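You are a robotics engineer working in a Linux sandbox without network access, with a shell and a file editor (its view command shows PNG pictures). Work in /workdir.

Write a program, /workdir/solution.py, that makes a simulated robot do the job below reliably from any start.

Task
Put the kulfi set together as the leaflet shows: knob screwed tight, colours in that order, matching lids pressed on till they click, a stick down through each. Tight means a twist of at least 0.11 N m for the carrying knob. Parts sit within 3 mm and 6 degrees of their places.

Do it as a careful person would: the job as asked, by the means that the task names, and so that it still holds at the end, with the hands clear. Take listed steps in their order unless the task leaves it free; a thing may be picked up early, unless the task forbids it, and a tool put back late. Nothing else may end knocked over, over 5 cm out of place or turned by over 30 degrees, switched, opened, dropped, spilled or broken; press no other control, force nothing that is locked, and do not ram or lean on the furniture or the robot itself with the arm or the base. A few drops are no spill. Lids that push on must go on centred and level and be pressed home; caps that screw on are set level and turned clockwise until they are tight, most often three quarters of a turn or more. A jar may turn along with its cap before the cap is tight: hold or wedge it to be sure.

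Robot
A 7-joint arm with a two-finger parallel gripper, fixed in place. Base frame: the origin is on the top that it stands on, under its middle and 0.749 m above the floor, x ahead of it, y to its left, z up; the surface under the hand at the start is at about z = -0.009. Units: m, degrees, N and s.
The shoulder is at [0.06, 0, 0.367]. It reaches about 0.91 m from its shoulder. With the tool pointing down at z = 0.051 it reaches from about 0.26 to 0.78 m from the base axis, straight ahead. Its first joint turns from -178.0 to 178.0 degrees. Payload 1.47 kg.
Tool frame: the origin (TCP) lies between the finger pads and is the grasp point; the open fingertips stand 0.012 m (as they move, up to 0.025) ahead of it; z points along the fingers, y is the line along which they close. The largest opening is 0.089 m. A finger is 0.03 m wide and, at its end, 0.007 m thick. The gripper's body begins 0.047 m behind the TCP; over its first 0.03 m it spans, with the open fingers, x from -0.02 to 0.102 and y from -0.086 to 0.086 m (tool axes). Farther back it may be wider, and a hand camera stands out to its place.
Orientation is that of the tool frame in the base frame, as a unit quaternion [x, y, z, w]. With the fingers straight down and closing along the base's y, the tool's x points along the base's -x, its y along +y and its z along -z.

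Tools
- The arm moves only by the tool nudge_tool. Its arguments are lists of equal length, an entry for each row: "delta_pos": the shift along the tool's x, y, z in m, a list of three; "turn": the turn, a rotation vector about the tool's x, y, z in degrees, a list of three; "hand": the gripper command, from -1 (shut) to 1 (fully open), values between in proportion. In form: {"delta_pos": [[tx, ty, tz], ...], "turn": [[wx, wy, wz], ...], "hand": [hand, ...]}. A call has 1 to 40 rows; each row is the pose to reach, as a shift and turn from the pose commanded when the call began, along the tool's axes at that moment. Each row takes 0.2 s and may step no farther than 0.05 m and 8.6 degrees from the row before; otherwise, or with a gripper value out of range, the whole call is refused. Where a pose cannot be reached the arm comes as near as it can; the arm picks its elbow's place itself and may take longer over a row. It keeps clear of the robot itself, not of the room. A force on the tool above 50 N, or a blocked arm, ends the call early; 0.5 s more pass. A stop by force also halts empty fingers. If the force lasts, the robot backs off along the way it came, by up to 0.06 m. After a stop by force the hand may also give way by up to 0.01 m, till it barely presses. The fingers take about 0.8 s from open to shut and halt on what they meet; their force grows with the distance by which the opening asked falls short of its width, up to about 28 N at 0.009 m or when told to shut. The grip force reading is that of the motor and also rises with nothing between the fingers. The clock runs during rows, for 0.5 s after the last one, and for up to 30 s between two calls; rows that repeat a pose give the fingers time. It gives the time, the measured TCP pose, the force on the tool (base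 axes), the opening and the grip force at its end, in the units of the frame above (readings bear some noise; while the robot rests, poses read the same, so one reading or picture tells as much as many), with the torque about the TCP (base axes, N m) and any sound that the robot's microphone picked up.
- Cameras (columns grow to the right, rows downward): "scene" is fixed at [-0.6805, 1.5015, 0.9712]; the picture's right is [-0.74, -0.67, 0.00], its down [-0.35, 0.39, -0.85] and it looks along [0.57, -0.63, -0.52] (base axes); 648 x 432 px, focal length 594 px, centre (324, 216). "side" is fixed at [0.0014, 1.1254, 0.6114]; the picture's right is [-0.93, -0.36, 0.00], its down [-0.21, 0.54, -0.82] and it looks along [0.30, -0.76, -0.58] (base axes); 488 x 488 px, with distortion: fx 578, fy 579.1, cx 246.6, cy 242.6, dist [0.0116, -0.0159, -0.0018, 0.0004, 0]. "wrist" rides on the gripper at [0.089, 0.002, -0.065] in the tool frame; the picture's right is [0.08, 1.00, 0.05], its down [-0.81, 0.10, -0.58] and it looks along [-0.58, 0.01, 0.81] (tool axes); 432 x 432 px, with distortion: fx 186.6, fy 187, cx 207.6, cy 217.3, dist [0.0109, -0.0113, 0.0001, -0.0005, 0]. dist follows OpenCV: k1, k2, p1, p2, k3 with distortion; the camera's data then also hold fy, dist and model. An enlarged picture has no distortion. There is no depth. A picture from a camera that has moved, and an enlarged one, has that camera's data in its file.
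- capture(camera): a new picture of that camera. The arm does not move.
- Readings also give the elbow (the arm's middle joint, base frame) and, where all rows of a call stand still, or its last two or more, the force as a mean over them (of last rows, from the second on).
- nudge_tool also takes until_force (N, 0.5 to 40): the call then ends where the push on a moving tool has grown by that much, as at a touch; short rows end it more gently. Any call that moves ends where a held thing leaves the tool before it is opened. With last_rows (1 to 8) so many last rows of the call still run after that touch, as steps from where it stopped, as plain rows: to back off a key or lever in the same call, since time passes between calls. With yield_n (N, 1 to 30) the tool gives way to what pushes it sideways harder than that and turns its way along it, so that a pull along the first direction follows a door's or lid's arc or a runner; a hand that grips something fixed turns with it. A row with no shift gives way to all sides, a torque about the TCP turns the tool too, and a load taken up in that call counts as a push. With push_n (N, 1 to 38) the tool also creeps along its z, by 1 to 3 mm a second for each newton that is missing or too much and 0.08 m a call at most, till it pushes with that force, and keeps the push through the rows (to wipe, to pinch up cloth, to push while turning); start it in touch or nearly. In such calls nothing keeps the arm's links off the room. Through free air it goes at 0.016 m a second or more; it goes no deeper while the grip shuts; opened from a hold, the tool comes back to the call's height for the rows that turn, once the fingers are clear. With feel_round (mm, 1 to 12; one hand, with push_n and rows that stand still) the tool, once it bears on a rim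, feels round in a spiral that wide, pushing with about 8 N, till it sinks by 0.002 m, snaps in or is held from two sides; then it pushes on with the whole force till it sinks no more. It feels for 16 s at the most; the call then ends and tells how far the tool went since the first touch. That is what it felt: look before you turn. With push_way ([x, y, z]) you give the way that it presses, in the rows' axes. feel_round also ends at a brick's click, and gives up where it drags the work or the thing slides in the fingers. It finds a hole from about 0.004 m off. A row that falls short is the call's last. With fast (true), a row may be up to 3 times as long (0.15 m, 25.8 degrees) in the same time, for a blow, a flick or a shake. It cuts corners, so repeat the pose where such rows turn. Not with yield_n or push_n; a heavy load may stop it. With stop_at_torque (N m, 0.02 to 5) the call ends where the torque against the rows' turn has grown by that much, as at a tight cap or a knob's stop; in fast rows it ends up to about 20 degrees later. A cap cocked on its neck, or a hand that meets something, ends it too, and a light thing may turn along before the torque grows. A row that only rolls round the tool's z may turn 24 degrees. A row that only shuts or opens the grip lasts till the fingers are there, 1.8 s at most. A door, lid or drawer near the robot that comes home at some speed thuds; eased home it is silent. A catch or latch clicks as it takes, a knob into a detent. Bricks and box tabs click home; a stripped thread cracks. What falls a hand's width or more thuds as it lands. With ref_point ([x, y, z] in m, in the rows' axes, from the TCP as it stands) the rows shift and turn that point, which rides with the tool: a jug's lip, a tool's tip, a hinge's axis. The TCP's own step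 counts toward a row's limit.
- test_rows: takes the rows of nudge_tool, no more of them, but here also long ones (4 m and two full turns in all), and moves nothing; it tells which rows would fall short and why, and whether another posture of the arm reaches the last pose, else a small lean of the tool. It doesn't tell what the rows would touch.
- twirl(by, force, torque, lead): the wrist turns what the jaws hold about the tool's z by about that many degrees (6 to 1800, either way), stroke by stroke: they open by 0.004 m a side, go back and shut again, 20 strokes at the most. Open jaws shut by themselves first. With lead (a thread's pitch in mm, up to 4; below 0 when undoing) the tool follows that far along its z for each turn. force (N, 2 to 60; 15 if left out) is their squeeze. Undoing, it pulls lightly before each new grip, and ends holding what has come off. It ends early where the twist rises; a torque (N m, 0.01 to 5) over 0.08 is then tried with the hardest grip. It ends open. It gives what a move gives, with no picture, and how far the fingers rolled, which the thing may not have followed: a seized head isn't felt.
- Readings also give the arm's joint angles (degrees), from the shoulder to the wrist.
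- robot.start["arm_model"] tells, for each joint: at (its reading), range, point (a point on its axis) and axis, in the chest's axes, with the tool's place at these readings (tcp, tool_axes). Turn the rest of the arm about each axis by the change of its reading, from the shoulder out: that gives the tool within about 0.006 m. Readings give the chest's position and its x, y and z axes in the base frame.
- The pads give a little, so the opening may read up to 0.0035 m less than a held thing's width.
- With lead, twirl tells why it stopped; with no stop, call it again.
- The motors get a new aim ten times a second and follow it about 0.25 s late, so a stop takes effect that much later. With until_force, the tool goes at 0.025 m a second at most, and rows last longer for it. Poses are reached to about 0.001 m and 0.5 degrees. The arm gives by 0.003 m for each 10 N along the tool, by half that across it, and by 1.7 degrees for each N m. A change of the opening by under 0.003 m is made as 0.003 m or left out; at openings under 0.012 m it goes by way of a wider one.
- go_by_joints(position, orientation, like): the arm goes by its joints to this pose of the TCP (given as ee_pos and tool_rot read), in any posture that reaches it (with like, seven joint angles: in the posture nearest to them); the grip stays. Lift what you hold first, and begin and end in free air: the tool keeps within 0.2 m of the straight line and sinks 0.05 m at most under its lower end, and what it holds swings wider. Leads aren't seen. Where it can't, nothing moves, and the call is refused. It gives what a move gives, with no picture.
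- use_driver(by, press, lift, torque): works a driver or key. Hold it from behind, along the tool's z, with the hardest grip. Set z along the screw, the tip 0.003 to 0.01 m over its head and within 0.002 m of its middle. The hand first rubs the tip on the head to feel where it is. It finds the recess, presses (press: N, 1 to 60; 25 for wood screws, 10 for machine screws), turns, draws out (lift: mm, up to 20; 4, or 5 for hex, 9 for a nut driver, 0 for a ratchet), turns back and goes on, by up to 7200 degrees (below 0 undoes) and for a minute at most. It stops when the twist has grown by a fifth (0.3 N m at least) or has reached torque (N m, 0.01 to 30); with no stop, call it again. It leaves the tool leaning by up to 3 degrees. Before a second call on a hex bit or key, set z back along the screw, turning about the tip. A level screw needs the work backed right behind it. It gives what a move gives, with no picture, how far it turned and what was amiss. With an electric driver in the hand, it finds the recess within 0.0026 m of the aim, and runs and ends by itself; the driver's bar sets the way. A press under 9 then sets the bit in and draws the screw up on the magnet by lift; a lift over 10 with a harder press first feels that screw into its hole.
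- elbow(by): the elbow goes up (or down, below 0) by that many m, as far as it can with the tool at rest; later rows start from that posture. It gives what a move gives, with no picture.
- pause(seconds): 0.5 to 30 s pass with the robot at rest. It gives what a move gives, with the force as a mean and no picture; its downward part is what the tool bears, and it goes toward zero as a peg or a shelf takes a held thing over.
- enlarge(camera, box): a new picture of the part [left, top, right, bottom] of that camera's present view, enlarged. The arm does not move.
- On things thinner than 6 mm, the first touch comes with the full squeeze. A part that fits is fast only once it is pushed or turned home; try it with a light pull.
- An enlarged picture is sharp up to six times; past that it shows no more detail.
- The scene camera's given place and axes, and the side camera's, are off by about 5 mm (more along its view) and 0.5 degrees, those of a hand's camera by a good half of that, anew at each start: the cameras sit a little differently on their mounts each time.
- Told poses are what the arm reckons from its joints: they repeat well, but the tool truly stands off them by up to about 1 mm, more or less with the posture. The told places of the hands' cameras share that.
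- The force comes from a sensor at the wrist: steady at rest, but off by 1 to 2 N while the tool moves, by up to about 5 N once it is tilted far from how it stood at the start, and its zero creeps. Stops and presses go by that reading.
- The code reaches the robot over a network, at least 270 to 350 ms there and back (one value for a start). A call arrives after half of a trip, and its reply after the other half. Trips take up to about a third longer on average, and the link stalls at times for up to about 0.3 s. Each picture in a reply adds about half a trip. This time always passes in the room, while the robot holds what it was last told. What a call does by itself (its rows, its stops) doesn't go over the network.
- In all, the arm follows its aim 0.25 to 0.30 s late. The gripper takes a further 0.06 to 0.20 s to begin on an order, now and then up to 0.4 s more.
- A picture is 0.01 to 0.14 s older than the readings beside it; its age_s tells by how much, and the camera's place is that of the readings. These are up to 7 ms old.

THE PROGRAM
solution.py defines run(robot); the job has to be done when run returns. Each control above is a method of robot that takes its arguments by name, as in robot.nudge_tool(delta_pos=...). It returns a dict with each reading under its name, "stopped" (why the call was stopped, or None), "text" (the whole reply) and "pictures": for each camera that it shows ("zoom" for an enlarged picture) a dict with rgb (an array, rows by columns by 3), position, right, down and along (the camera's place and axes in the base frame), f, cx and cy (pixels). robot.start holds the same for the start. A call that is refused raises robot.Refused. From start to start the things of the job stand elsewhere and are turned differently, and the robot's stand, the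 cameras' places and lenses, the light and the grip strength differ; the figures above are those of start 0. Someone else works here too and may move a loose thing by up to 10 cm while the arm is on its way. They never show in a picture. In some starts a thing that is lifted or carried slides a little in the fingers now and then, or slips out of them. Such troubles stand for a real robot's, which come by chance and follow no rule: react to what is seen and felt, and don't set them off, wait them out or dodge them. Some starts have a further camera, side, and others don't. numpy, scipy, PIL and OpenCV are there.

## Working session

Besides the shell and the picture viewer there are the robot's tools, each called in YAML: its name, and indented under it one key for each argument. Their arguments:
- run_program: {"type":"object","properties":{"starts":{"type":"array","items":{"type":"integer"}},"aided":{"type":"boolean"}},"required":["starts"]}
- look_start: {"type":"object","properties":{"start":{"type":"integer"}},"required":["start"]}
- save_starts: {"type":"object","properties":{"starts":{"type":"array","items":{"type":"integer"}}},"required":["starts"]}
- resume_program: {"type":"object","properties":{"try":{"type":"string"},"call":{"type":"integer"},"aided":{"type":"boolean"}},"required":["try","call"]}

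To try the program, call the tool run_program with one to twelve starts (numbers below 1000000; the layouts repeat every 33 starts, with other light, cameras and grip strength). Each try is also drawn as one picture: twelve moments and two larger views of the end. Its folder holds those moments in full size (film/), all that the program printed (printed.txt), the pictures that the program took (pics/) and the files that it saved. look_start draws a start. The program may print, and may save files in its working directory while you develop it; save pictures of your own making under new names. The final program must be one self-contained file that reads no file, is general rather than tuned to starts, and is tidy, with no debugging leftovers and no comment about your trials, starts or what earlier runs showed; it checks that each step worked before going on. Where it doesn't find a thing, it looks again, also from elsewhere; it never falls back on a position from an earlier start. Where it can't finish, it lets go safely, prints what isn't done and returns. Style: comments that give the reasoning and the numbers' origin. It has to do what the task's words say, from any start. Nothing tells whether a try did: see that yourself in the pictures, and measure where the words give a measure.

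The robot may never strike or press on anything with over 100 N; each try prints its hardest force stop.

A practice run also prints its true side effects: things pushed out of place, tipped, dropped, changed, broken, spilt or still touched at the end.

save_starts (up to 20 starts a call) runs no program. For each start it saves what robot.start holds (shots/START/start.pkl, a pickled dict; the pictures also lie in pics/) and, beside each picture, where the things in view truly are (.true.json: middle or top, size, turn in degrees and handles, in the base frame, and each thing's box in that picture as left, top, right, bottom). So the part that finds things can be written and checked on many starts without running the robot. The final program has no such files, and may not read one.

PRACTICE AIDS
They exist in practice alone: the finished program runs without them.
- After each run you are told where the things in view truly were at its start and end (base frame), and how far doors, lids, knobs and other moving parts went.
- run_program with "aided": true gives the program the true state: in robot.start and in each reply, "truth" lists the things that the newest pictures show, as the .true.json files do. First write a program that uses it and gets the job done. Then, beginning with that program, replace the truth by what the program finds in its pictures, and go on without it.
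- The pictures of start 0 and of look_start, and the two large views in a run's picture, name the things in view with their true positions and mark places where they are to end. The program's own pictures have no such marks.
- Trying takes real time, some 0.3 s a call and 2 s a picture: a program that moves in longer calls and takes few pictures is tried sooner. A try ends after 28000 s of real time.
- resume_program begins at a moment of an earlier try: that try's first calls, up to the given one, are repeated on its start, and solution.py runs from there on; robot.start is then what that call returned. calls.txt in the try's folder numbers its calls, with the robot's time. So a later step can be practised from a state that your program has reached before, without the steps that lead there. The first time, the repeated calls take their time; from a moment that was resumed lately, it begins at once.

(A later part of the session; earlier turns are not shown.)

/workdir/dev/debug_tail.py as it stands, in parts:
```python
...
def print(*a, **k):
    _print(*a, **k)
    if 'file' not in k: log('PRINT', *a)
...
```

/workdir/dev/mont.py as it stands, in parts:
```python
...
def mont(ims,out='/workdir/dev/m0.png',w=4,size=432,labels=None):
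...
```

```bash
cd /workdir; md5sum solution.py; wc -l solution.py; ls runs | tail -5; ls runs/045 | head -30; cat dev/mont.py
```

```text
36fecd05cda5773f90a9ea51def6c58f  solution.py
1794 solution.py
045_start1029
045_start1030
045_start1031
045_start1032
045_start1033
import cv2,numpy as np,sys,glob,pickle
def mont(ims,out='/workdir/dev/m0.png',w=4,size=432,labels=None):
    T=[]
    for k,i in enumerate(ims):
        f=size/max(i.shape[:2]); j=cv2.resize(i,None,fx=f,fy=f,interpolation=cv2.INTER_AREA if f<1 else cv2.INTER_LINEAR)[:size,:size]
        if j.ndim==2: j=np.dstack([j]*3)
        t=np.zeros((size,size,3),np.uint8); t[:j.shape[0],:j.shape[1]]=j
        if labels: cv2.putText(t,str(labels[k]),(3,14),0,.5,(0,0,0),3);cv2.putText(t,str(labels[k]),(3,14),0,.5,(255,255,255),1)
        T.append(t)
    while len(T)%w: T.append(np.zeros_like(T[0]))
    cv2.imwrite(out,np.vstack([np.hstack(T[r:r+w]) for r in range(0,len(T),w)]))
if __name__=='__main__':
    fs=sys.argv[3:]; mont([cv2.imread(f) for f in fs],w=int(sys.argv[1]),size=int(sys.argv[2]),labels=[f.split('/')[-1] for f in fs])ls: cannot access 'runs/045': No such file or directory
```

```bash
cd /workdir; ls runs/045_start1023 runs/045_start1023/film; ls runs/045_start1023/pics | tail -8; for d in runs/045_start*; do echo "== $d"; head -c 600 $d/printed.txt; done
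```

```text
runs/045_start1023:
calls.txt
film
film.png
pics
printed.txt
solution.py

runs/045_start1023/film:
00_0s.png
01_34s.png
02_76s.png
03_153s.png
04_230s.png
05_334s.png
06_465s.png
07_641s.png
08_832s.png
09_1025s.png
10_1197s.png
11_1378s.png
723_zoom.json
723_zoom.png
731_zoom.json
731_zoom.png
734_zoom.json
734_zoom.png
742_zoom.json
742_zoom.png
== runs/045_start1023
== runs/045_start1024
== runs/045_start1025
== runs/045_start1026
== runs/045_start1027
== runs/045_start1028
== runs/045_start1029
== runs/045_start1030
== runs/045_start1031
== runs/045_start1032
== runs/045_start1033
```

```bash
cd /workdir/dev; python3 - <<'E'
import cv2,glob
from mont import mont
fs=[glob.glob(d+'/film/11_*.png')[0] for d in sorted(glob.glob('/workdir/runs/045_start*'))]
ims=[cv2.imread(f) for f in fs]
print([i.shape for i in ims])
mont(ims,w=4,size=420,labels=[f.split('/')[-3] for f in fs])
E
```

```text
[(400, 640, 3), (400, 640, 3), (400, 640, 3), (400, 640, 3), (400, 640, 3), (400, 640, 3), (400, 640, 3), (400, 640, 3), (400, 640, 3), (400, 640, 3), (400, 640, 3)]
```

View /workdir/dev/m0.png

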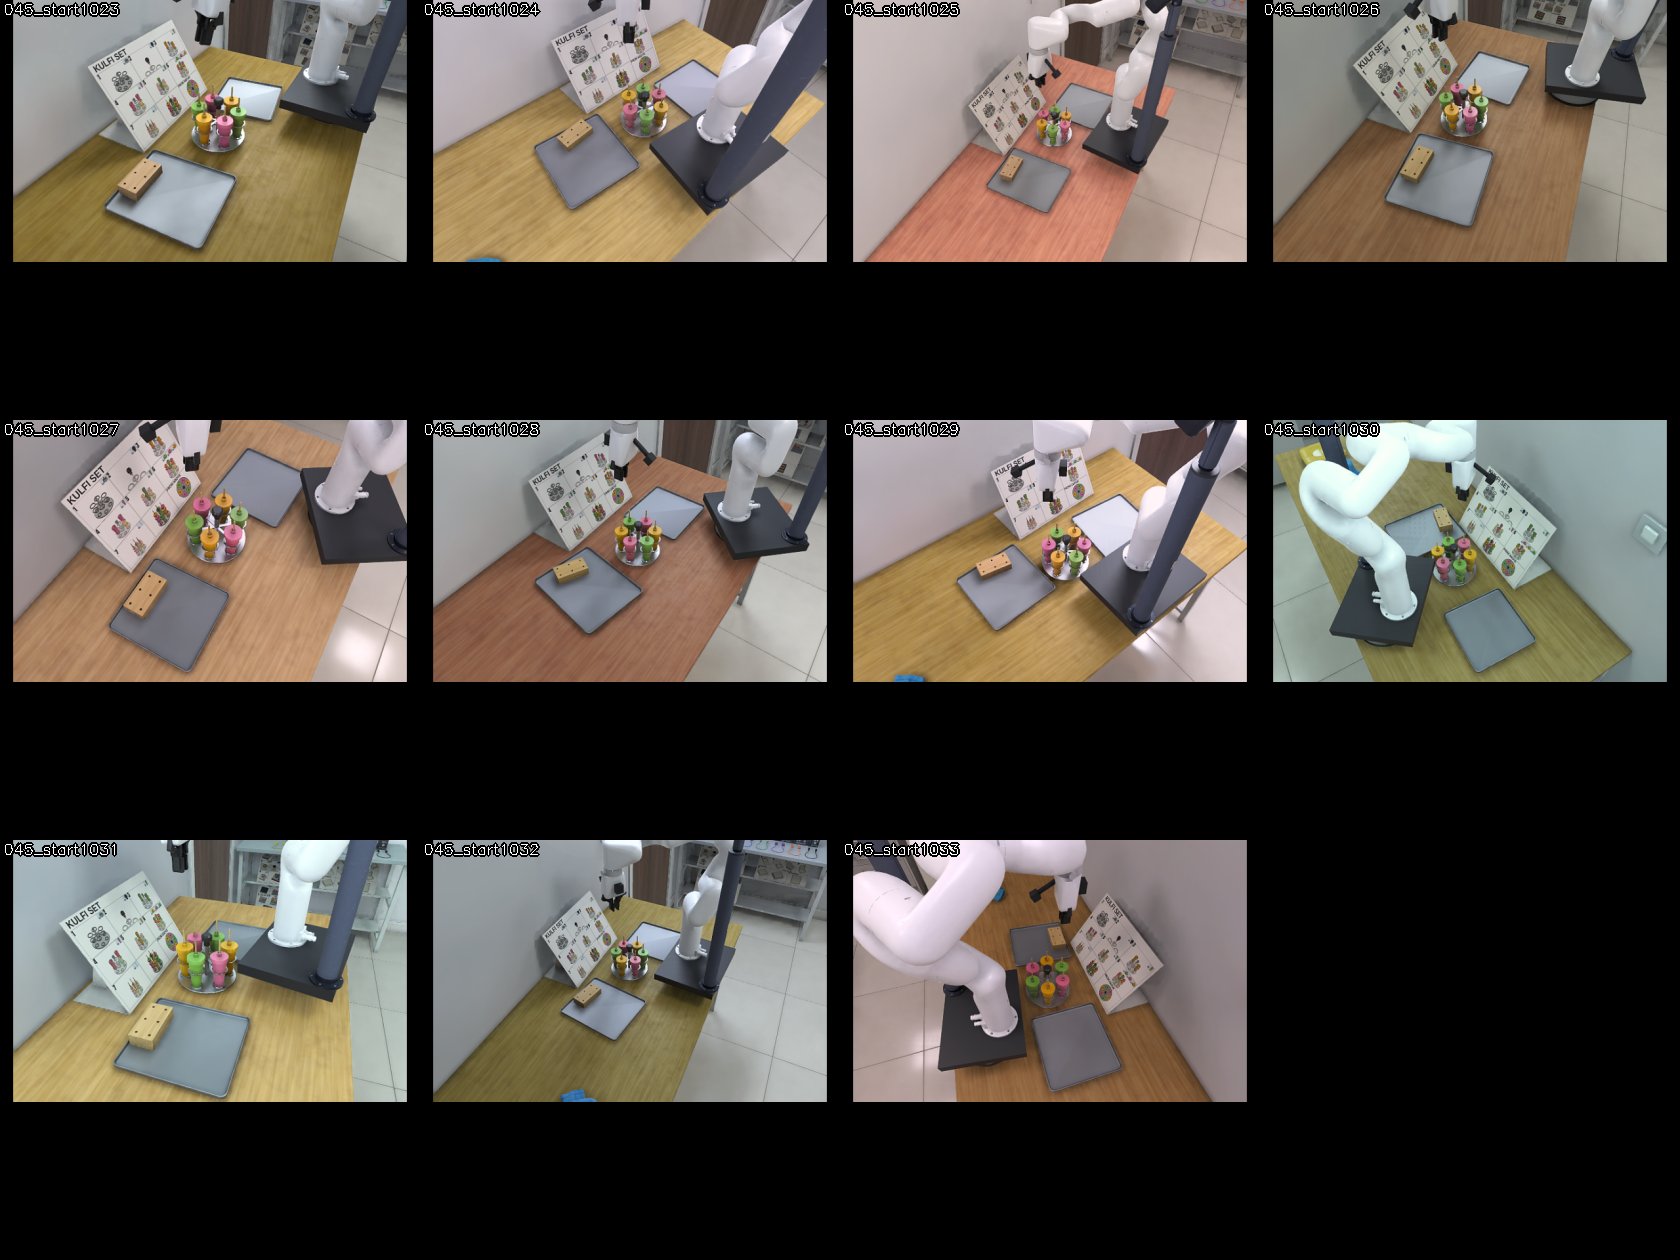

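run_program:
  starts: [1034,1035,1036,1037,1038,1039,1040,1041,1042,1043,1044]

```text
start 1034: the program ran to its end; ended at 1444 s after 743 calls; force stops 0; side effects: none; picture: runs/046_start1034/film.png
truly, at the start (base frame, m): kulfi stand middle [0.294, 0.292, 0.061], turned -96.0 degrees; yellow kulfi mould middle [0.267, 0.609, 0.052], turned 115.0 degrees; bamboo stick middle [0.408, 0.511, 0.082], turned -138.0 degrees; pink kulfi mould middle [0.205, 0.446, 0.052], turned -113.0 degrees; bamboo stick middle [0.373, 0.506, 0.082], turned -77.0 degrees; green kulfi mould middle [0.099, 0.653, 0.048], turned -111.0 degrees; bamboo stick middle [0.403, 0.554, 0.082], turned -83.0 degrees; yellow kulfi mould middle [0.299, 0.445, 0.052], turned 40.0 degrees; bamboo stick middle [0.369, 0.551, 0.082], turned -85.0 degrees; pink kulfi mould middle [0.027, 0.57, 0.048], turned 15.0 degrees; bamboo stick middle [0.397, 0.6, 0.082], turned -122.0 degrees; green kulfi mould middle [0.262, 0.529, 0.052], turned -103.0 degrees; bamboo stick middle [0.366, 0.599, 0.082], turned -139.0 degrees; carrying knob middle [0.277, 0.076, 0.02], turned 176.0 degrees; yellow mould lid middle [0.384, -0.068, 0.014], turned 54.0 degrees; pink mould lid middle [0.215, -0.035, 0.014], turned 6.0 degrees
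truly, at the end (base frame, m): kulfi stand middle [0.294, 0.292, 0.061], turned -96.0 degrees; yellow kulfi mould middle [0.3, 0.357, 0.056], turned -115.0 degrees; bamboo stick middle [0.287, 0.227, 0.086], turned -159.0 degrees; pink kulfi mould middle [0.242, 0.33, 0.056], turned -53.0 degrees; bamboo stick middle [0.235, 0.266, 0.086], turned -78.0 degrees; green kulfi mould middle [0.353, 0.319, 0.056], turned -80.0 degrees; bamboo stick middle [0.347, 0.255, 0.086], turned -149.0 degrees; yellow kulfi mould middle [0.288, 0.228, 0.056], turned 9.0 degrees; bamboo stick middle [0.241, 0.33, 0.086], turned 162.0 degrees; pink kulfi mould middle [0.347, 0.255, 0.056], turned -27.0 degrees; bamboo stick middle [0.353, 0.319, 0.086], turned -127.0 degrees; green kulfi mould middle [0.235, 0.266, 0.056], turned -162.0 degrees; bamboo stick middle [0.301, 0.357, 0.086], turned -118.0 degrees; carrying knob middle [0.294, 0.292, 0.13], turned 95.0 degrees; yellow mould lid middle [0.288, 0.228, 0.109], turned 113.0 degrees; pink mould lid middle [0.347, 0.255, 0.109], turned -95.0 degrees

start 1035: the program ran to its end; ended at 1351 s after 670 calls; force stops 0; side effects: none; picture: runs/046_start1035/film.png
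truly, at the start (base frame, m): kulfi stand middle [0.298, -0.367, 0.059], turned 135.0 degrees; green kulfi mould middle [0.741, -0.239, 0.046], turned 7.0 degrees; bamboo stick middle [0.599, -0.5, 0.08], turned -14.0 degrees; yellow kulfi mould middle [0.477, -0.378, 0.05], turned 168.0 degrees; bamboo stick middle [0.596, -0.529, 0.08], turned -6.0 degrees; pink kulfi mould middle [0.515, -0.294, 0.05], turned 112.0 degrees; bamboo stick middle [0.556, -0.49, 0.08], turned -6.0 degrees; green kulfi mould middle [0.643, -0.344, 0.05], turned 115.0 degrees; bamboo stick middle [0.552, -0.524, 0.08], turned -6.0 degrees; yellow kulfi mould middle [0.629, -0.433, 0.05], turned -108.0 degrees; bamboo stick middle [0.512, -0.486, 0.08], turned -6.0 degrees; pink kulfi mould middle [0.581, -0.385, 0.05], turned -162.0 degrees; bamboo stick middle [0.508, -0.519, 0.08], turned -6.0 degrees; carrying knob middle [-0.087, -0.27, 0.019], turned 138.0 degrees; green mould lid middle [-0.079, -0.175, 0.013], turned -39.0 degrees; yellow mould lid middle [-0.062, -0.343, 0.013], turned -163.0 degrees
truly, at the end (base frame, m): kulfi stand middle [0.298, -0.367, 0.059], turned 135.0 degrees; green kulfi mould middle [0.358, -0.35, 0.054], turned 177.0 degrees; bamboo stick middle [0.282, -0.428, 0.083], turned -134.0 degrees; yellow kulfi mould middle [0.315, -0.307, 0.054], turned -74.0 degrees; bamboo stick middle [0.341, -0.412, 0.083], turned 121.0 degrees; pink kulfi mould middle [0.254, -0.322, 0.054], turned 111.0 degrees; bamboo stick middle [0.238, -0.383, 0.083], turned 12.0 degrees; green kulfi mould middle [0.238, -0.383, 0.054], turned 26.0 degrees; bamboo stick middle [0.359, -0.351, 0.083], turned -44.0 degrees; yellow kulfi mould middle [0.282, -0.428,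 0.054], turned 71.0 degrees; bamboo stick middle [0.254, -0.322, 0.083], turned 124.0 degrees; pink kulfi mould middle [0.342, -0.412, 0.054], turned 169.0 degrees; bamboo stick middle [0.315, -0.307, 0.083], turned -6.0 degrees; carrying knob middle [0.298, -0.367, 0.126], turned 178.0 degrees; green mould lid middle [0.358, -0.35, 0.105], turned 7.0 degrees; yellow mould lid middle [0.315, -0.307, 0.105], turned 164.0 degrees

start 1036: the program ran to its end; ended at 1522 s after 763 calls; force stops 0; side effects: none; picture: runs/046_start1036/film.png
truly, at the start (base frame, m): kulfi stand middle [0.308, 0.062, 0.061], turned -84.0 degrees; yellow kulfi mould middle [0.165, 0.24, 0.051], turned 70.0 degrees; bamboo stick middle [0.363, 0.271, 0.083], turned -95.0 degrees; pink kulfi mould middle [0.285, 0.232, 0.051], turned -135.0 degrees; bamboo stick middle [0.327, 0.274, 0.083], turned -81.0 degrees; green kulfi mould middle [0.18, 0.382, 0.051], turned 150.0 degrees; bamboo stick middle [0.367, 0.316, 0.083], turned -113.0 degrees; yellow kulfi mould middle [0.255, 0.391, 0.051], turned -54.0 degrees; bamboo stick middle [0.326, 0.323, 0.083], turned -95.0 degrees; pink kulfi mould middle [0.106, 0.373, 0.047], turned 13.0 degrees; bamboo stick middle [0.371, 0.368, 0.083], turned -74.0 degrees; green kulfi mould middle [0.257, 0.33, 0.051], turned -72.0 degrees; bamboo stick middle [0.334, 0.37, 0.083], turned -95.0 degrees; carrying knob middle [0.314, -0.327, 0.018], turned 36.0 degrees; yellow mould lid middle [0.27, -0.156, 0.011], turned 72.0 degrees; pink mould lid middle [0.218, -0.235, 0.011], turned -175.0 degrees
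truly, at the end (base frame, m): kulfi stand middle [0.308, 0.062, 0.061], turned -84.0 degrees; yellow kulfi mould middle [0.315, -0.006, 0.056], turned -51.0 degrees; bamboo stick middle [0.252, 0.022, 0.088], turned 34.0 degrees; pink kulfi mould middle [0.246, 0.09, 0.056], turned 144.0 degrees; bamboo stick middle [0.246, 0.091, 0.088], turned 99.0 degrees; green kulfi mould middle [0.364, 0.102, 0.056], turned -170.0 degrees; bamboo stick middle [0.301, 0.13, 0.088], turned 177.0 degrees; yellow kulfi mould middle [0.301, 0.13, 0.056], turned -105.0 degrees; bamboo stick middle [0.315, -0.006, 0.088], turned -16.0 degrees; pink kulfi mould middle [0.371, 0.034, 0.056], turned -26.0 degrees; bamboo stick middle [0.364, 0.102, 0.088], turned -106.0 degrees; green kulfi mould middle [0.252, 0.022, 0.056], turned -70.0 degrees; bamboo stick middle [0.372, 0.034, 0.088], turned -145.0 degrees; carrying knob middle [0.308, 0.062, 0.134], turned 130.0 degrees; yellow mould lid middle [0.301, 0.13, 0.112], turned 122.0 degrees; pink mould lid middle [0.371, 0.034, 0.112], turned -115.0 degrees

start 1037: the program ran to its end; ended at 1398 s after 677 calls; force stops 0; side effects: none; picture: runs/046_start1037/film.png
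truly, at the start (base frame, m): kulfi stand middle [0.331, 0.062, 0.06], turned -107.0 degrees; green kulfi mould middle [0.296, 0.337, 0.049], turned 18.0 degrees; bamboo stick middle [0.421, 0.264, 0.082], turned -126.0 degrees; pink kulfi mould middle [0.297, 0.411, 0.049], turned 82.0 degrees; bamboo stick middle [0.384, 0.258, 0.082], turned -81.0 degrees; yellow kulfi mould middle [0.186, 0.375, 0.049], turned 133.0 degrees; bamboo stick middle [0.418, 0.311, 0.082], turned -54.0 degrees; green kulfi mould middle [0.315, 0.21, 0.049], turned 76.0 degrees; bamboo stick middle [0.376, 0.306, 0.082], turned -81.0 degrees; pink kulfi mould middle [0.081, 0.32, 0.046], turned 42.0 degrees; bamboo stick middle [0.407, 0.358, 0.082], turned -77.0 degrees; yellow kulfi mould middle [0.205, 0.227, 0.049], turned -74.0 degrees; bamboo stick middle [0.371, 0.356, 0.082], turned -81.0 degrees; carrying knob middle [0.202, -0.303, 0.016], turned -111.0 degrees; green mould lid middle [0.339, -0.202, 0.009], turned 111.0 degrees; pink mould lid middle [0.308, -0.26, 0.009], turned -118.0 degrees
truly, at the end (base frame, m): kulfi stand middle [0.331, 0.062, 0.06], turned -107.0 degrees; green kulfi mould middle [0.352, 0.128, 0.054], turned 167.0 degrees; bamboo stick middle [0.31, -0.003, 0.087], turned 152.0 degrees; pink kulfi mould middle [0.378, 0.012, 0.054], turned 40.0 degrees; bamboo stick middle [0.263, 0.047, 0.087], turned -110.0 degrees; yellow kulfi mould middle [0.398, 0.077, 0.054], turned 73.0 degrees; bamboo stick middle [0.378, 0.012, 0.087], turned 168.0 degrees; green kulfi mould middle [0.31, -0.003, 0.054], turned -47.0 degrees; bamboo stick middle [0.284, 0.113, 0.087], turned -41.0 degrees; pink kulfi mould middle [0.284, 0.113, 0.054], turned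 -94.0 degrees; bamboo stick middle [0.398, 0.076, 0.087], turned -134.0 degrees; yellow kulfi mould middle [0.264, 0.047, 0.054], turned -125.0 degrees; bamboo stick middle [0.352, 0.128, 0.087], turned 61.0 degrees; carrying knob middle [0.331, 0.062, 0.133], turned 163.0 degrees; green mould lid middle [0.31, -0.003, 0.111], turned 165.0 degrees; pink mould lid middle [0.378, 0.012, 0.111], turned -86.0 degrees

start 1038: the program ran to its end; ended at 1820 s after 929 calls; force stops 0; side effects: none; picture: runs/046_start1038/film.png
truly, at the start (base frame, m): kulfi stand middle [0.281, 0.042, 0.054], turned -118.0 degrees; green kulfi mould middle [0.399, 0.351, 0.045], turned 127.0 degrees; bamboo stick middle [0.44, 0.222, 0.075], turned -117.0 degrees; pink kulfi mould middle [0.276, 0.331, 0.045], turned 0.0 degrees; bamboo stick middle [0.409, 0.238, 0.075], turned -117.0 degrees; yellow kulfi mould middle [0.354, 0.277, 0.045], turned -39.0 degrees; bamboo stick middle [0.461, 0.264, 0.075], turned -117.0 degrees; green kulfi mould middle [0.362, 0.191, 0.045], turned -6.0 degrees; bamboo stick middle [0.432, 0.275, 0.075], turned -157.0 degrees; pink kulfi mould middle [0.237, 0.431, 0.041], turned -3.0 degrees; bamboo stick middle [0.482, 0.305, 0.075], turned -124.0 degrees; yellow kulfi mould middle [0.272, 0.226, 0.045], turned -146.0 degrees; bamboo stick middle [0.456, 0.321, 0.075], turned -63.0 degrees; carrying knob middle [0.305, -0.329, 0.013], turned -159.0 degrees; green mould lid middle [0.162, -0.163, 0.007], turned 154.0 degrees; pink mould lid middle [0.211, -0.277, 0.007], turned -99.0 degrees
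truly, at the end (base frame, m): kulfi stand middle [0.281, 0.042, 0.054], turned -118.0 degrees; green kulfi mould middle [0.312, 0.1, 0.049], turned 17.0 degrees; bamboo stick middle [0.249, -0.016, 0.08], turned -145.0 degrees; pink kulfi mould middle [0.247, 0.098, 0.049], turned 101.0 degrees; bamboo stick middle [0.215, 0.04, 0.08], turned -137.0 degrees; yellow kulfi mould middle [0.346, 0.044, 0.049], turned 128.0 degrees; bamboo stick middle [0.247, 0.098, 0.08], turned -77.0 degrees; green kulfi mould middle [0.25, -0.015, 0.049], turned -46.0 degrees; bamboo stick middle [0.315, -0.015, 0.08], turned 22.0 degrees; pink kulfi mould middle [0.315, -0.014, 0.049], turned -135.0 degrees; bamboo stick middle [0.347, 0.043, 0.08], turned -164.0 degrees; yellow kulfi mould middle [0.216, 0.04, 0.049], turned -16.0 degrees; bamboo stick middle [0.313, 0.1, 0.08], turned 167.0 degrees; carrying knob middle [0.281, 0.042, 0.124], turned -176.0 degrees; green mould lid middle [0.312, 0.1, 0.103], turned -96.0 degrees; pink mould lid middle [0.247, 0.098, 0.103], turned -8.0 degrees

start 1039: the program ran to its end; ended at 1309 s after 671 calls; force stops 0; side effects: none; picture: runs/046_start1039/film.png
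truly, at the start (base frame, m): kulfi stand middle [0.281, 0.184, 0.063], turned -85.0 degrees; yellow kulfi mould middle [0.191, 0.378, 0.054], turned -141.0 degrees; bamboo stick middle [0.354, 0.429, 0.085], turned -118.0 degrees; green kulfi mould middle [0.136, 0.536, 0.054], turned -126.0 degrees; bamboo stick middle [0.321, 0.425, 0.085], turned -92.0 degrees; pink kulfi mould middle [0.236, 0.476, 0.054], turned 111.0 degrees; bamboo stick middle [0.35, 0.474, 0.085], turned -44.0 degrees; yellow kulfi mould middle [0.229, 0.553, 0.054], turned 29.0 degrees; bamboo stick middle [0.318, 0.474, 0.085], turned -74.0 degrees; green kulfi mould middle [0.18, 0.437, 0.054], turned -53.0 degrees; bamboo stick middle [0.347, 0.521, 0.085], turned -47.0 degrees; pink kulfi mould middle [0.275, 0.386, 0.054], turned -59.0 degrees; bamboo stick middle [0.31, 0.519, 0.085], turned -86.0 degrees; carrying knob middle [0.356, 0.019, 0.022], turned 128.0 degrees; yellow mould lid middle [0.179, -0.015, 0.015], turned 153.0 degrees; green mould lid middle [0.261, -0.12, 0.015], turned -177.0 degrees
truly, at the end (base frame, m): kulfi stand middle [0.281, 0.184, 0.063], turned -85.0 degrees; yellow kulfi mould middle [0.287, 0.117, 0.058], turned -144.0 degrees; bamboo stick middle [0.286, 0.117, 0.09], turned -155.0 degrees; green kulfi mould middle [0.342, 0.156, 0.058], turned -157.0 degrees; bamboo stick middle [0.227, 0.146, 0.09], turned 99.0 degrees; pink kulfi mould middle [0.336, 0.222, 0.058], turned 95.0 degrees; bamboo stick middle [0.342, 0.156, 0.09], turned -75.0 degrees; yellow kulfi mould middle [0.275, 0.251, 0.058], turned 10.0 degrees; bamboo stick middle [0.22, 0.212, 0.09], turned 156.0 degrees; green kulfi mould middle [0.22, 0.211, 0.058], turned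 -71.0 degrees; bamboo stick middle [0.335, 0.221, 0.09], turned -68.0 degrees; pink kulfi mould middle [0.226, 0.145, 0.058], turned -9.0 degrees; bamboo stick middle [0.275, 0.252, 0.09], turned -112.0 degrees; carrying knob middle [0.281, 0.184, 0.135], turned -176.0 degrees; yellow mould lid middle [0.275, 0.251, 0.113], turned -155.0 degrees; green mould lid middle [0.22, 0.211, 0.113], turned -105.0 degrees

start 1040: the program ran to its end; ended at 1398 s after 685 calls; force stops 0; side effects: none; picture: runs/046_start1040/film.png
truly, at the start (base frame, m): kulfi stand middle [0.318, 0.249, 0.056], turned -67.0 degrees; pink kulfi mould middle [0.251, 0.438, 0.048], turned 117.0 degrees; bamboo stick middle [0.381, 0.484, 0.075], turned -86.0 degrees; yellow kulfi mould middle [0.195, 0.417, 0.048], turned 65.0 degrees; bamboo stick middle [0.349, 0.485, 0.075], turned -86.0 degrees; green kulfi mould middle [0.006, 0.493, 0.043], turned -125.0 degrees; bamboo stick middle [0.373, 0.525, 0.075], turned -58.0 degrees; pink kulfi mould middle [0.156, 0.52, 0.048], turned 90.0 degrees; bamboo stick middle [0.346, 0.527, 0.075], turned -86.0 degrees; yellow kulfi mould middle [0.271, 0.583, 0.048], turned -59.0 degrees; bamboo stick middle [0.372, 0.567, 0.075], turned -71.0 degrees; green kulfi mould middle [0.243, 0.494, 0.048], turned -26.0 degrees; bamboo stick middle [0.343, 0.565, 0.075], turned -86.0 degrees; carrying knob middle [0.246, 0.086, 0.019], turned 78.0 degrees; pink mould lid middle [0.26, -0.014, 0.013], turned 111.0 degrees; yellow mould lid middle [0.411, -0.056, 0.013], turned 23.0 degrees
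truly, at the end (base frame, m): kulfi stand middle [0.318, 0.249, 0.056], turned -67.0 degrees; pink kulfi mould middle [0.34, 0.194, 0.051], turned 27.0 degrees; bamboo stick middle [0.26, 0.256, 0.079], turned -97.0 degrees; yellow kulfi mould middle [0.259, 0.256, 0.051], turned 97.0 degrees; bamboo stick middle [0.283, 0.202, 0.079], turned -107.0 degrees; green kulfi mould middle [0.282, 0.202, 0.051], turned -155.0 degrees; bamboo stick middle [0.296, 0.304, 0.079], turned -66.0 degrees; pink kulfi mould middle [0.295, 0.304, 0.051], turned 42.0 degrees; bamboo stick middle [0.341, 0.194, 0.079], turned -116.0 degrees; yellow kulfi mould middle [0.377, 0.241, 0.051], turned -80.0 degrees; bamboo stick middle [0.354, 0.296, 0.079], turned -82.0 degrees; green kulfi mould middle [0.354, 0.296, 0.051], turned -58.0 degrees; bamboo stick middle [0.377, 0.241, 0.079], turned -105.0 degrees; carrying knob middle [0.318, 0.249, 0.119], turned 32.0 degrees; pink mould lid middle [0.295, 0.304, 0.1], turned 152.0 degrees; yellow mould lid middle [0.259, 0.256, 0.1], turned 17.0 degrees

start 1041: the program ran to its end; ended at 1281 s after 672 calls; force stops 0; side effects: none; picture: runs/046_start1041/film.png
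truly, at the start (base frame, m): kulfi stand middle [0.247, 0.345, 0.053], turned -55.0 degrees; green kulfi mould middle [0.084, 0.686, 0.04], turned -64.0 degrees; bamboo stick middle [0.347, 0.618, 0.073], turned -70.0 degrees; pink kulfi mould middle [0.253, 0.716, 0.044], turned -68.0 degrees; bamboo stick middle [0.315, 0.614, 0.073], turned -96.0 degrees; yellow kulfi mould middle [0.227, 0.639, 0.044], turned -151.0 degrees; bamboo stick middle [0.339, 0.662, 0.073], turned -85.0 degrees; green kulfi mould middle [0.149, 0.559, 0.044], turned -171.0 degrees; bamboo stick middle [0.306, 0.659, 0.073], turned -85.0 degrees; pink kulfi mould middle [-0.041, 0.709, 0.04], turned -175.0 degrees; bamboo stick middle [0.34, 0.704, 0.073], turned -53.0 degrees; yellow kulfi mould middle [0.258, 0.545, 0.044], turned 68.0 degrees; bamboo stick middle [0.305, 0.703, 0.073], turned -128.0 degrees; carrying knob middle [0.374, 0.084, 0.014], turned 138.0 degrees; green mould lid middle [0.373, 0.02, 0.008], turned 38.0 degrees; pink mould lid middle [0.347, 0.166, 0.008], turned 70.0 degrees
truly, at the end (base frame, m): kulfi stand middle [0.247, 0.345, 0.053], turned -55.0 degrees; green kulfi mould middle [0.212, 0.396, 0.048], turned 177.0 degrees; bamboo stick middle [0.185, 0.341, 0.077], turned -19.0 degrees; pink kulfi mould middle [0.308, 0.351, 0.048], turned 113.0 degrees; bamboo stick middle [0.221, 0.29, 0.077], turned -109.0 degrees; yellow kulfi mould middle [0.272, 0.401, 0.048], turned -171.0 degrees; bamboo stick middle [0.212, 0.396, 0.077], turned 135.0 degrees; green kulfi mould middle [0.281, 0.295, 0.048], turned 159.0 degrees; bamboo stick middle [0.282, 0.295, 0.077], turned 87.0 degrees; pink kulfi mould middle [0.185, 0.34, 0.048], turned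 126.0 degrees; bamboo stick middle [0.273, 0.401, 0.077], turned -34.0 degrees; yellow kulfi mould middle [0.221, 0.289, 0.048], turned -12.0 degrees; bamboo stick middle [0.308, 0.351, 0.077], turned -171.0 degrees; carrying knob middle [0.247, 0.345, 0.118], turned -163.0 degrees; green mould lid middle [0.281, 0.295, 0.099], turned 79.0 degrees; pink mould lid middle [0.185, 0.34, 0.099], turned 91.0 degrees

start 1042: the program ran to its end; ended at 1625 s after 860 calls; force stops 0; side effects: none; picture: runs/046_start1042/film.png
truly, at the start (base frame, m): kulfi stand middle [0.285, 0.168, 0.059], turned -100.0 degrees; green kulfi mould middle [0.267, 0.429, 0.051], turned -90.0 degrees; bamboo stick middle [0.404, 0.382, 0.08], turned -38.0 degrees; yellow kulfi mould middle [0.183, 0.368, 0.051], turned -8.0 degrees; bamboo stick middle [0.373, 0.372, 0.08], turned -40.0 degrees; pink kulfi mould middle [0.271, 0.339, 0.051], turned 12.0 degrees; bamboo stick middle [0.39, 0.424, 0.08], turned -74.0 degrees; green kulfi mould middle [0.299, 0.519, 0.051], turned 21.0 degrees; bamboo stick middle [0.363, 0.415, 0.08], turned -59.0 degrees; yellow kulfi mould middle [0.188, 0.528, 0.051], turned -152.0 degrees; bamboo stick middle [0.382, 0.466, 0.08], turned -63.0 degrees; pink kulfi mould middle [0.047, 0.424, 0.047], turned -67.0 degrees; bamboo stick middle [0.348, 0.456, 0.08], turned -37.0 degrees; carrying knob middle [0.15, -0.098, 0.021], turned -121.0 degrees; green mould lid middle [0.264, -0.103, 0.015], turned -52.0 degrees; yellow mould lid middle [0.177, -0.022, 0.015], turned -10.0 degrees
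truly, at the end (base frame, m): kulfi stand middle [0.285, 0.169, 0.059], turned -99.0 degrees; green kulfi mould middle [0.275, 0.107, 0.054], turned -18.0 degrees; bamboo stick middle [0.238, 0.208, 0.083], turned -37.0 degrees; yellow kulfi mould middle [0.237, 0.207, 0.054], turned 21.0 degrees; bamboo stick middle [0.227, 0.147, 0.083], turned -31.0 degrees; pink kulfi mould middle [0.227, 0.147, 0.054], turned 160.0 degrees; bamboo stick middle [0.333, 0.129, 0.083], turned -2.0 degrees; green kulfi mould middle [0.295, 0.229, 0.054], turned -39.0 degrees; bamboo stick middle [0.275, 0.108, 0.083], turned 133.0 degrees; yellow kulfi mould middle [0.333, 0.129, 0.054], turned 128.0 degrees; bamboo stick middle [0.343, 0.19, 0.083], turned -91.0 degrees; pink kulfi mould middle [0.343, 0.19, 0.054], turned -67.0 degrees; bamboo stick middle [0.295, 0.23, 0.083], turned -59.0 degrees; carrying knob middle [0.285, 0.169, 0.125], turned -17.0 degrees; green mould lid middle [0.295, 0.229, 0.105], turned 17.0 degrees; yellow mould lid middle [0.333, 0.129, 0.105], turned 108.0 degrees

start 1043: the program ran to its end; ended at 1765 s after 870 calls; force stops 0; side effects: none; picture: runs/046_start1043/film.png
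truly, at the start (base frame, m): kulfi stand middle [0.248, 0.107, 0.064], turned -84.0 degrees; pink kulfi mould middle [0.252, 0.265, 0.053], turned 133.0 degrees; bamboo stick middle [0.334, 0.34, 0.086], turned -61.0 degrees; green kulfi mould middle [0.133, 0.259, 0.053], turned -47.0 degrees; bamboo stick middle [0.296, 0.333, 0.086], turned -77.0 degrees; yellow kulfi mould middle [0.187, 0.35, 0.053], turned -52.0 degrees; bamboo stick middle [0.321, 0.39, 0.086], turned -77.0 degrees; pink kulfi mould middle [0.019, 0.363, 0.05], turned -49.0 degrees; bamboo stick middle [0.29, 0.379, 0.086], turned -89.0 degrees; green kulfi mould middle [0.181, 0.444, 0.053], turned -112.0 degrees; bamboo stick middle [0.314, 0.437, 0.086], turned -40.0 degrees; yellow kulfi mould middle [0.095, 0.414, 0.053], turned 128.0 degrees; bamboo stick middle [0.278, 0.428, 0.086], turned -78.0 degrees; carrying knob middle [0.28, -0.069, 0.02], turned -48.0 degrees; pink mould lid middle [0.38, -0.15, 0.013], turned 150.0 degrees; green mould lid middle [0.209, -0.116, 0.013], turned 1.0 degrees
truly, at the end (base frame, m): kulfi stand middle [0.248, 0.107, 0.064], turned -84.0 degrees; pink kulfi mould middle [0.255, 0.038, 0.058], turned 82.0 degrees; bamboo stick middle [0.186, 0.137, 0.091], turned -87.0 degrees; green kulfi mould middle [0.185, 0.136, 0.058], turned -165.0 degrees; bamboo stick middle [0.193, 0.068, 0.091], turned -96.0 degrees; yellow kulfi mould middle [0.192, 0.068, 0.058], turned -62.0 degrees; bamboo stick middle [0.241, 0.176, 0.091], turned -128.0 degrees; pink kulfi mould middle [0.241, 0.175, 0.058], turned -117.0 degrees; bamboo stick middle [0.256, 0.039, 0.091], turned 60.0 degrees; green kulfi mould middle [0.311, 0.079, 0.058], turned 106.0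 degrees; bamboo stick middle [0.304, 0.147, 0.091], turned -74.0 degrees; yellow kulfi mould middle [0.303, 0.148, 0.058], turned -64.0 degrees; bamboo stick middle [0.312, 0.079, 0.091], turned -88.0 degrees; carrying knob middle [0.248, 0.107, 0.137], turned 59.0 degrees; pink mould lid middle [0.255, 0.038, 0.115], turned 159.0 degrees; green mould lid middle [0.311, 0.079, 0.115], turned 28.0 degrees

start 1044: the program ran to its end; ended at 1872 s after 937 calls; force stops 0; side effects: none; picture: runs/046_start1044/film.png
truly, at the start (base frame, m): kulfi stand middle [0.389, -0.135, 0.057], turned -164.0 degrees; pink kulfi mould middle [0.597, 0.077, 0.047], turned 178.0 degrees; bamboo stick middle [0.682, -0.049, 0.078], turned 27.0 degrees; yellow kulfi mould middle [0.598, 0.006, 0.047], turned 81.0 degrees; bamboo stick middle [0.703, -0.083, 0.078], turned 74.0 degrees; green kulfi mould middle [0.476, 0.047, 0.047], turned 30.0 degrees; bamboo stick middle [0.639, -0.07, 0.078], turned 41.0 degrees; pink kulfi mould middle [0.512, 0.2, 0.043], turned 117.0 degrees; bamboo stick middle [0.66, -0.104, 0.078], turned 70.0 degrees; yellow kulfi mould middle [0.656, 0.042, 0.047], turned 160.0 degrees; bamboo stick middle [0.597, -0.092, 0.078], turned 33.0 degrees; green kulfi mould middle [0.538, -0.03, 0.047], turned -104.0 degrees; bamboo stick middle [0.614, -0.124, 0.078], turned 27.0 degrees; carrying knob middle [0.265, -0.269, 0.014], turned -89.0 degrees; pink mould lid middle [0.266, -0.345, 0.007], turned 45.0 degrees; yellow mould lid middle [0.146, -0.275, 0.007], turned -3.0 degrees
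truly, at the end (base frame, m): kulfi stand middle [0.389, -0.134, 0.057], turned -164.0 degrees; pink kulfi mould middle [0.454, -0.116, 0.051], turned -146.0 degrees; bamboo stick middle [0.454, -0.116, 0.083], turned 7.0 degrees; yellow kulfi mould middle [0.406, -0.069, 0.051], turned -5.0 degrees; bamboo stick middle [0.438, -0.18, 0.083], turned 74.0 degrees; green kulfi mould middle [0.341, -0.087, 0.051], turned 81.0 degrees; bamboo stick middle [0.406, -0.07, 0.083], turned 33.0 degrees; pink kulfi mould middle [0.324, -0.152, 0.051], turned 5.0 degrees; bamboo stick middle [0.373, -0.199, 0.083], turned 34.0 degrees; yellow kulfi mould middle [0.373, -0.199, 0.051], turned 131.0 degrees; bamboo stick middle [0.341, -0.087, 0.083], turned 33.0 degrees; green kulfi mould middle [0.437, -0.18, 0.051], turned -155.0 degrees; bamboo stick middle [0.325, -0.152, 0.083], turned 19.0 degrees; carrying knob middle [0.389, -0.134, 0.128], turned 96.0 degrees; pink mould lid middle [0.324, -0.152, 0.107], turned -127.0 degrees; yellow mould lid middle [0.373, -0.199, 0.107], turned -116.0 degrees
```

```bash
cd /workdir; for d in runs/046_start*; do echo "== $d $(wc -c < $d/printed.txt)"; head -c 400 $d/printed.txt; done; head -30 runs/046_start1038/calls.txt; cd dev; python3 - <<'E'
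import cv2,glob
from mont import mont
fs=[glob.glob(d+'/film/11_*.png')[0] for d in sorted(glob.glob('/workdir/runs/046_start*'))]
ims=[cv2.imread(f) for f in fs]
import numpy as np
T=[]
for f,i in zip(fs,ims):
    j=cv2.resize(i,(480,300),interpolation=cv2.INTER_AREA); cv2.putText(j,f.split('/')[-3][-4:],(20,16),0,.6,(0,0,255),2); T.append(j)
while len(T)%3: T.append(T[0]*0)
cv2.imwrite('m0.png',np.vstack([np.hstack(T[r:r+3]) for r in range(0,len(T),3)]))
E
```

```text
== runs/046_start1034 0
== runs/046_start1035 0
== runs/046_start1036 0
== runs/046_start1037 0
== runs/046_start1038 0
== runs/046_start1039 0
== runs/046_start1040 0
== runs/046_start1041 0
== runs/046_start1042 0
== runs/046_start1043 0
== runs/046_start1044 0
1 0.2 s capture
2 2.1 s nudge_tool
3 4.1 s go_by_joints
4 5.4 s pause
5 5.7 s enlarge
6 6.2 s enlarge
7 8.2 s go_by_joints
8 9.5 s pause
9 9.8 s enlarge
10 10.3 s enlarge
11 13.0 s go_by_joints
12 14.3 s pause
13 14.7 s enlarge
14 15.2 s enlarge
15 17.2 s go_by_joints
16 18.5 s pause
17 18.9 s enlarge
18 19.4 s enlarge
19 22.1 s go_by_joints
20 23.4 s pause
21 23.7 s enlarge
22 24.2 s enlarge
23 26.1 s go_by_joints
24 27.4 s pause
25 27.8 s enlarge
26 28.3 s enlarge
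27 30.4 s go_by_joints
28 31.6 s pause
29 32.0 s enlarge
30 32.5 s enlarge
```

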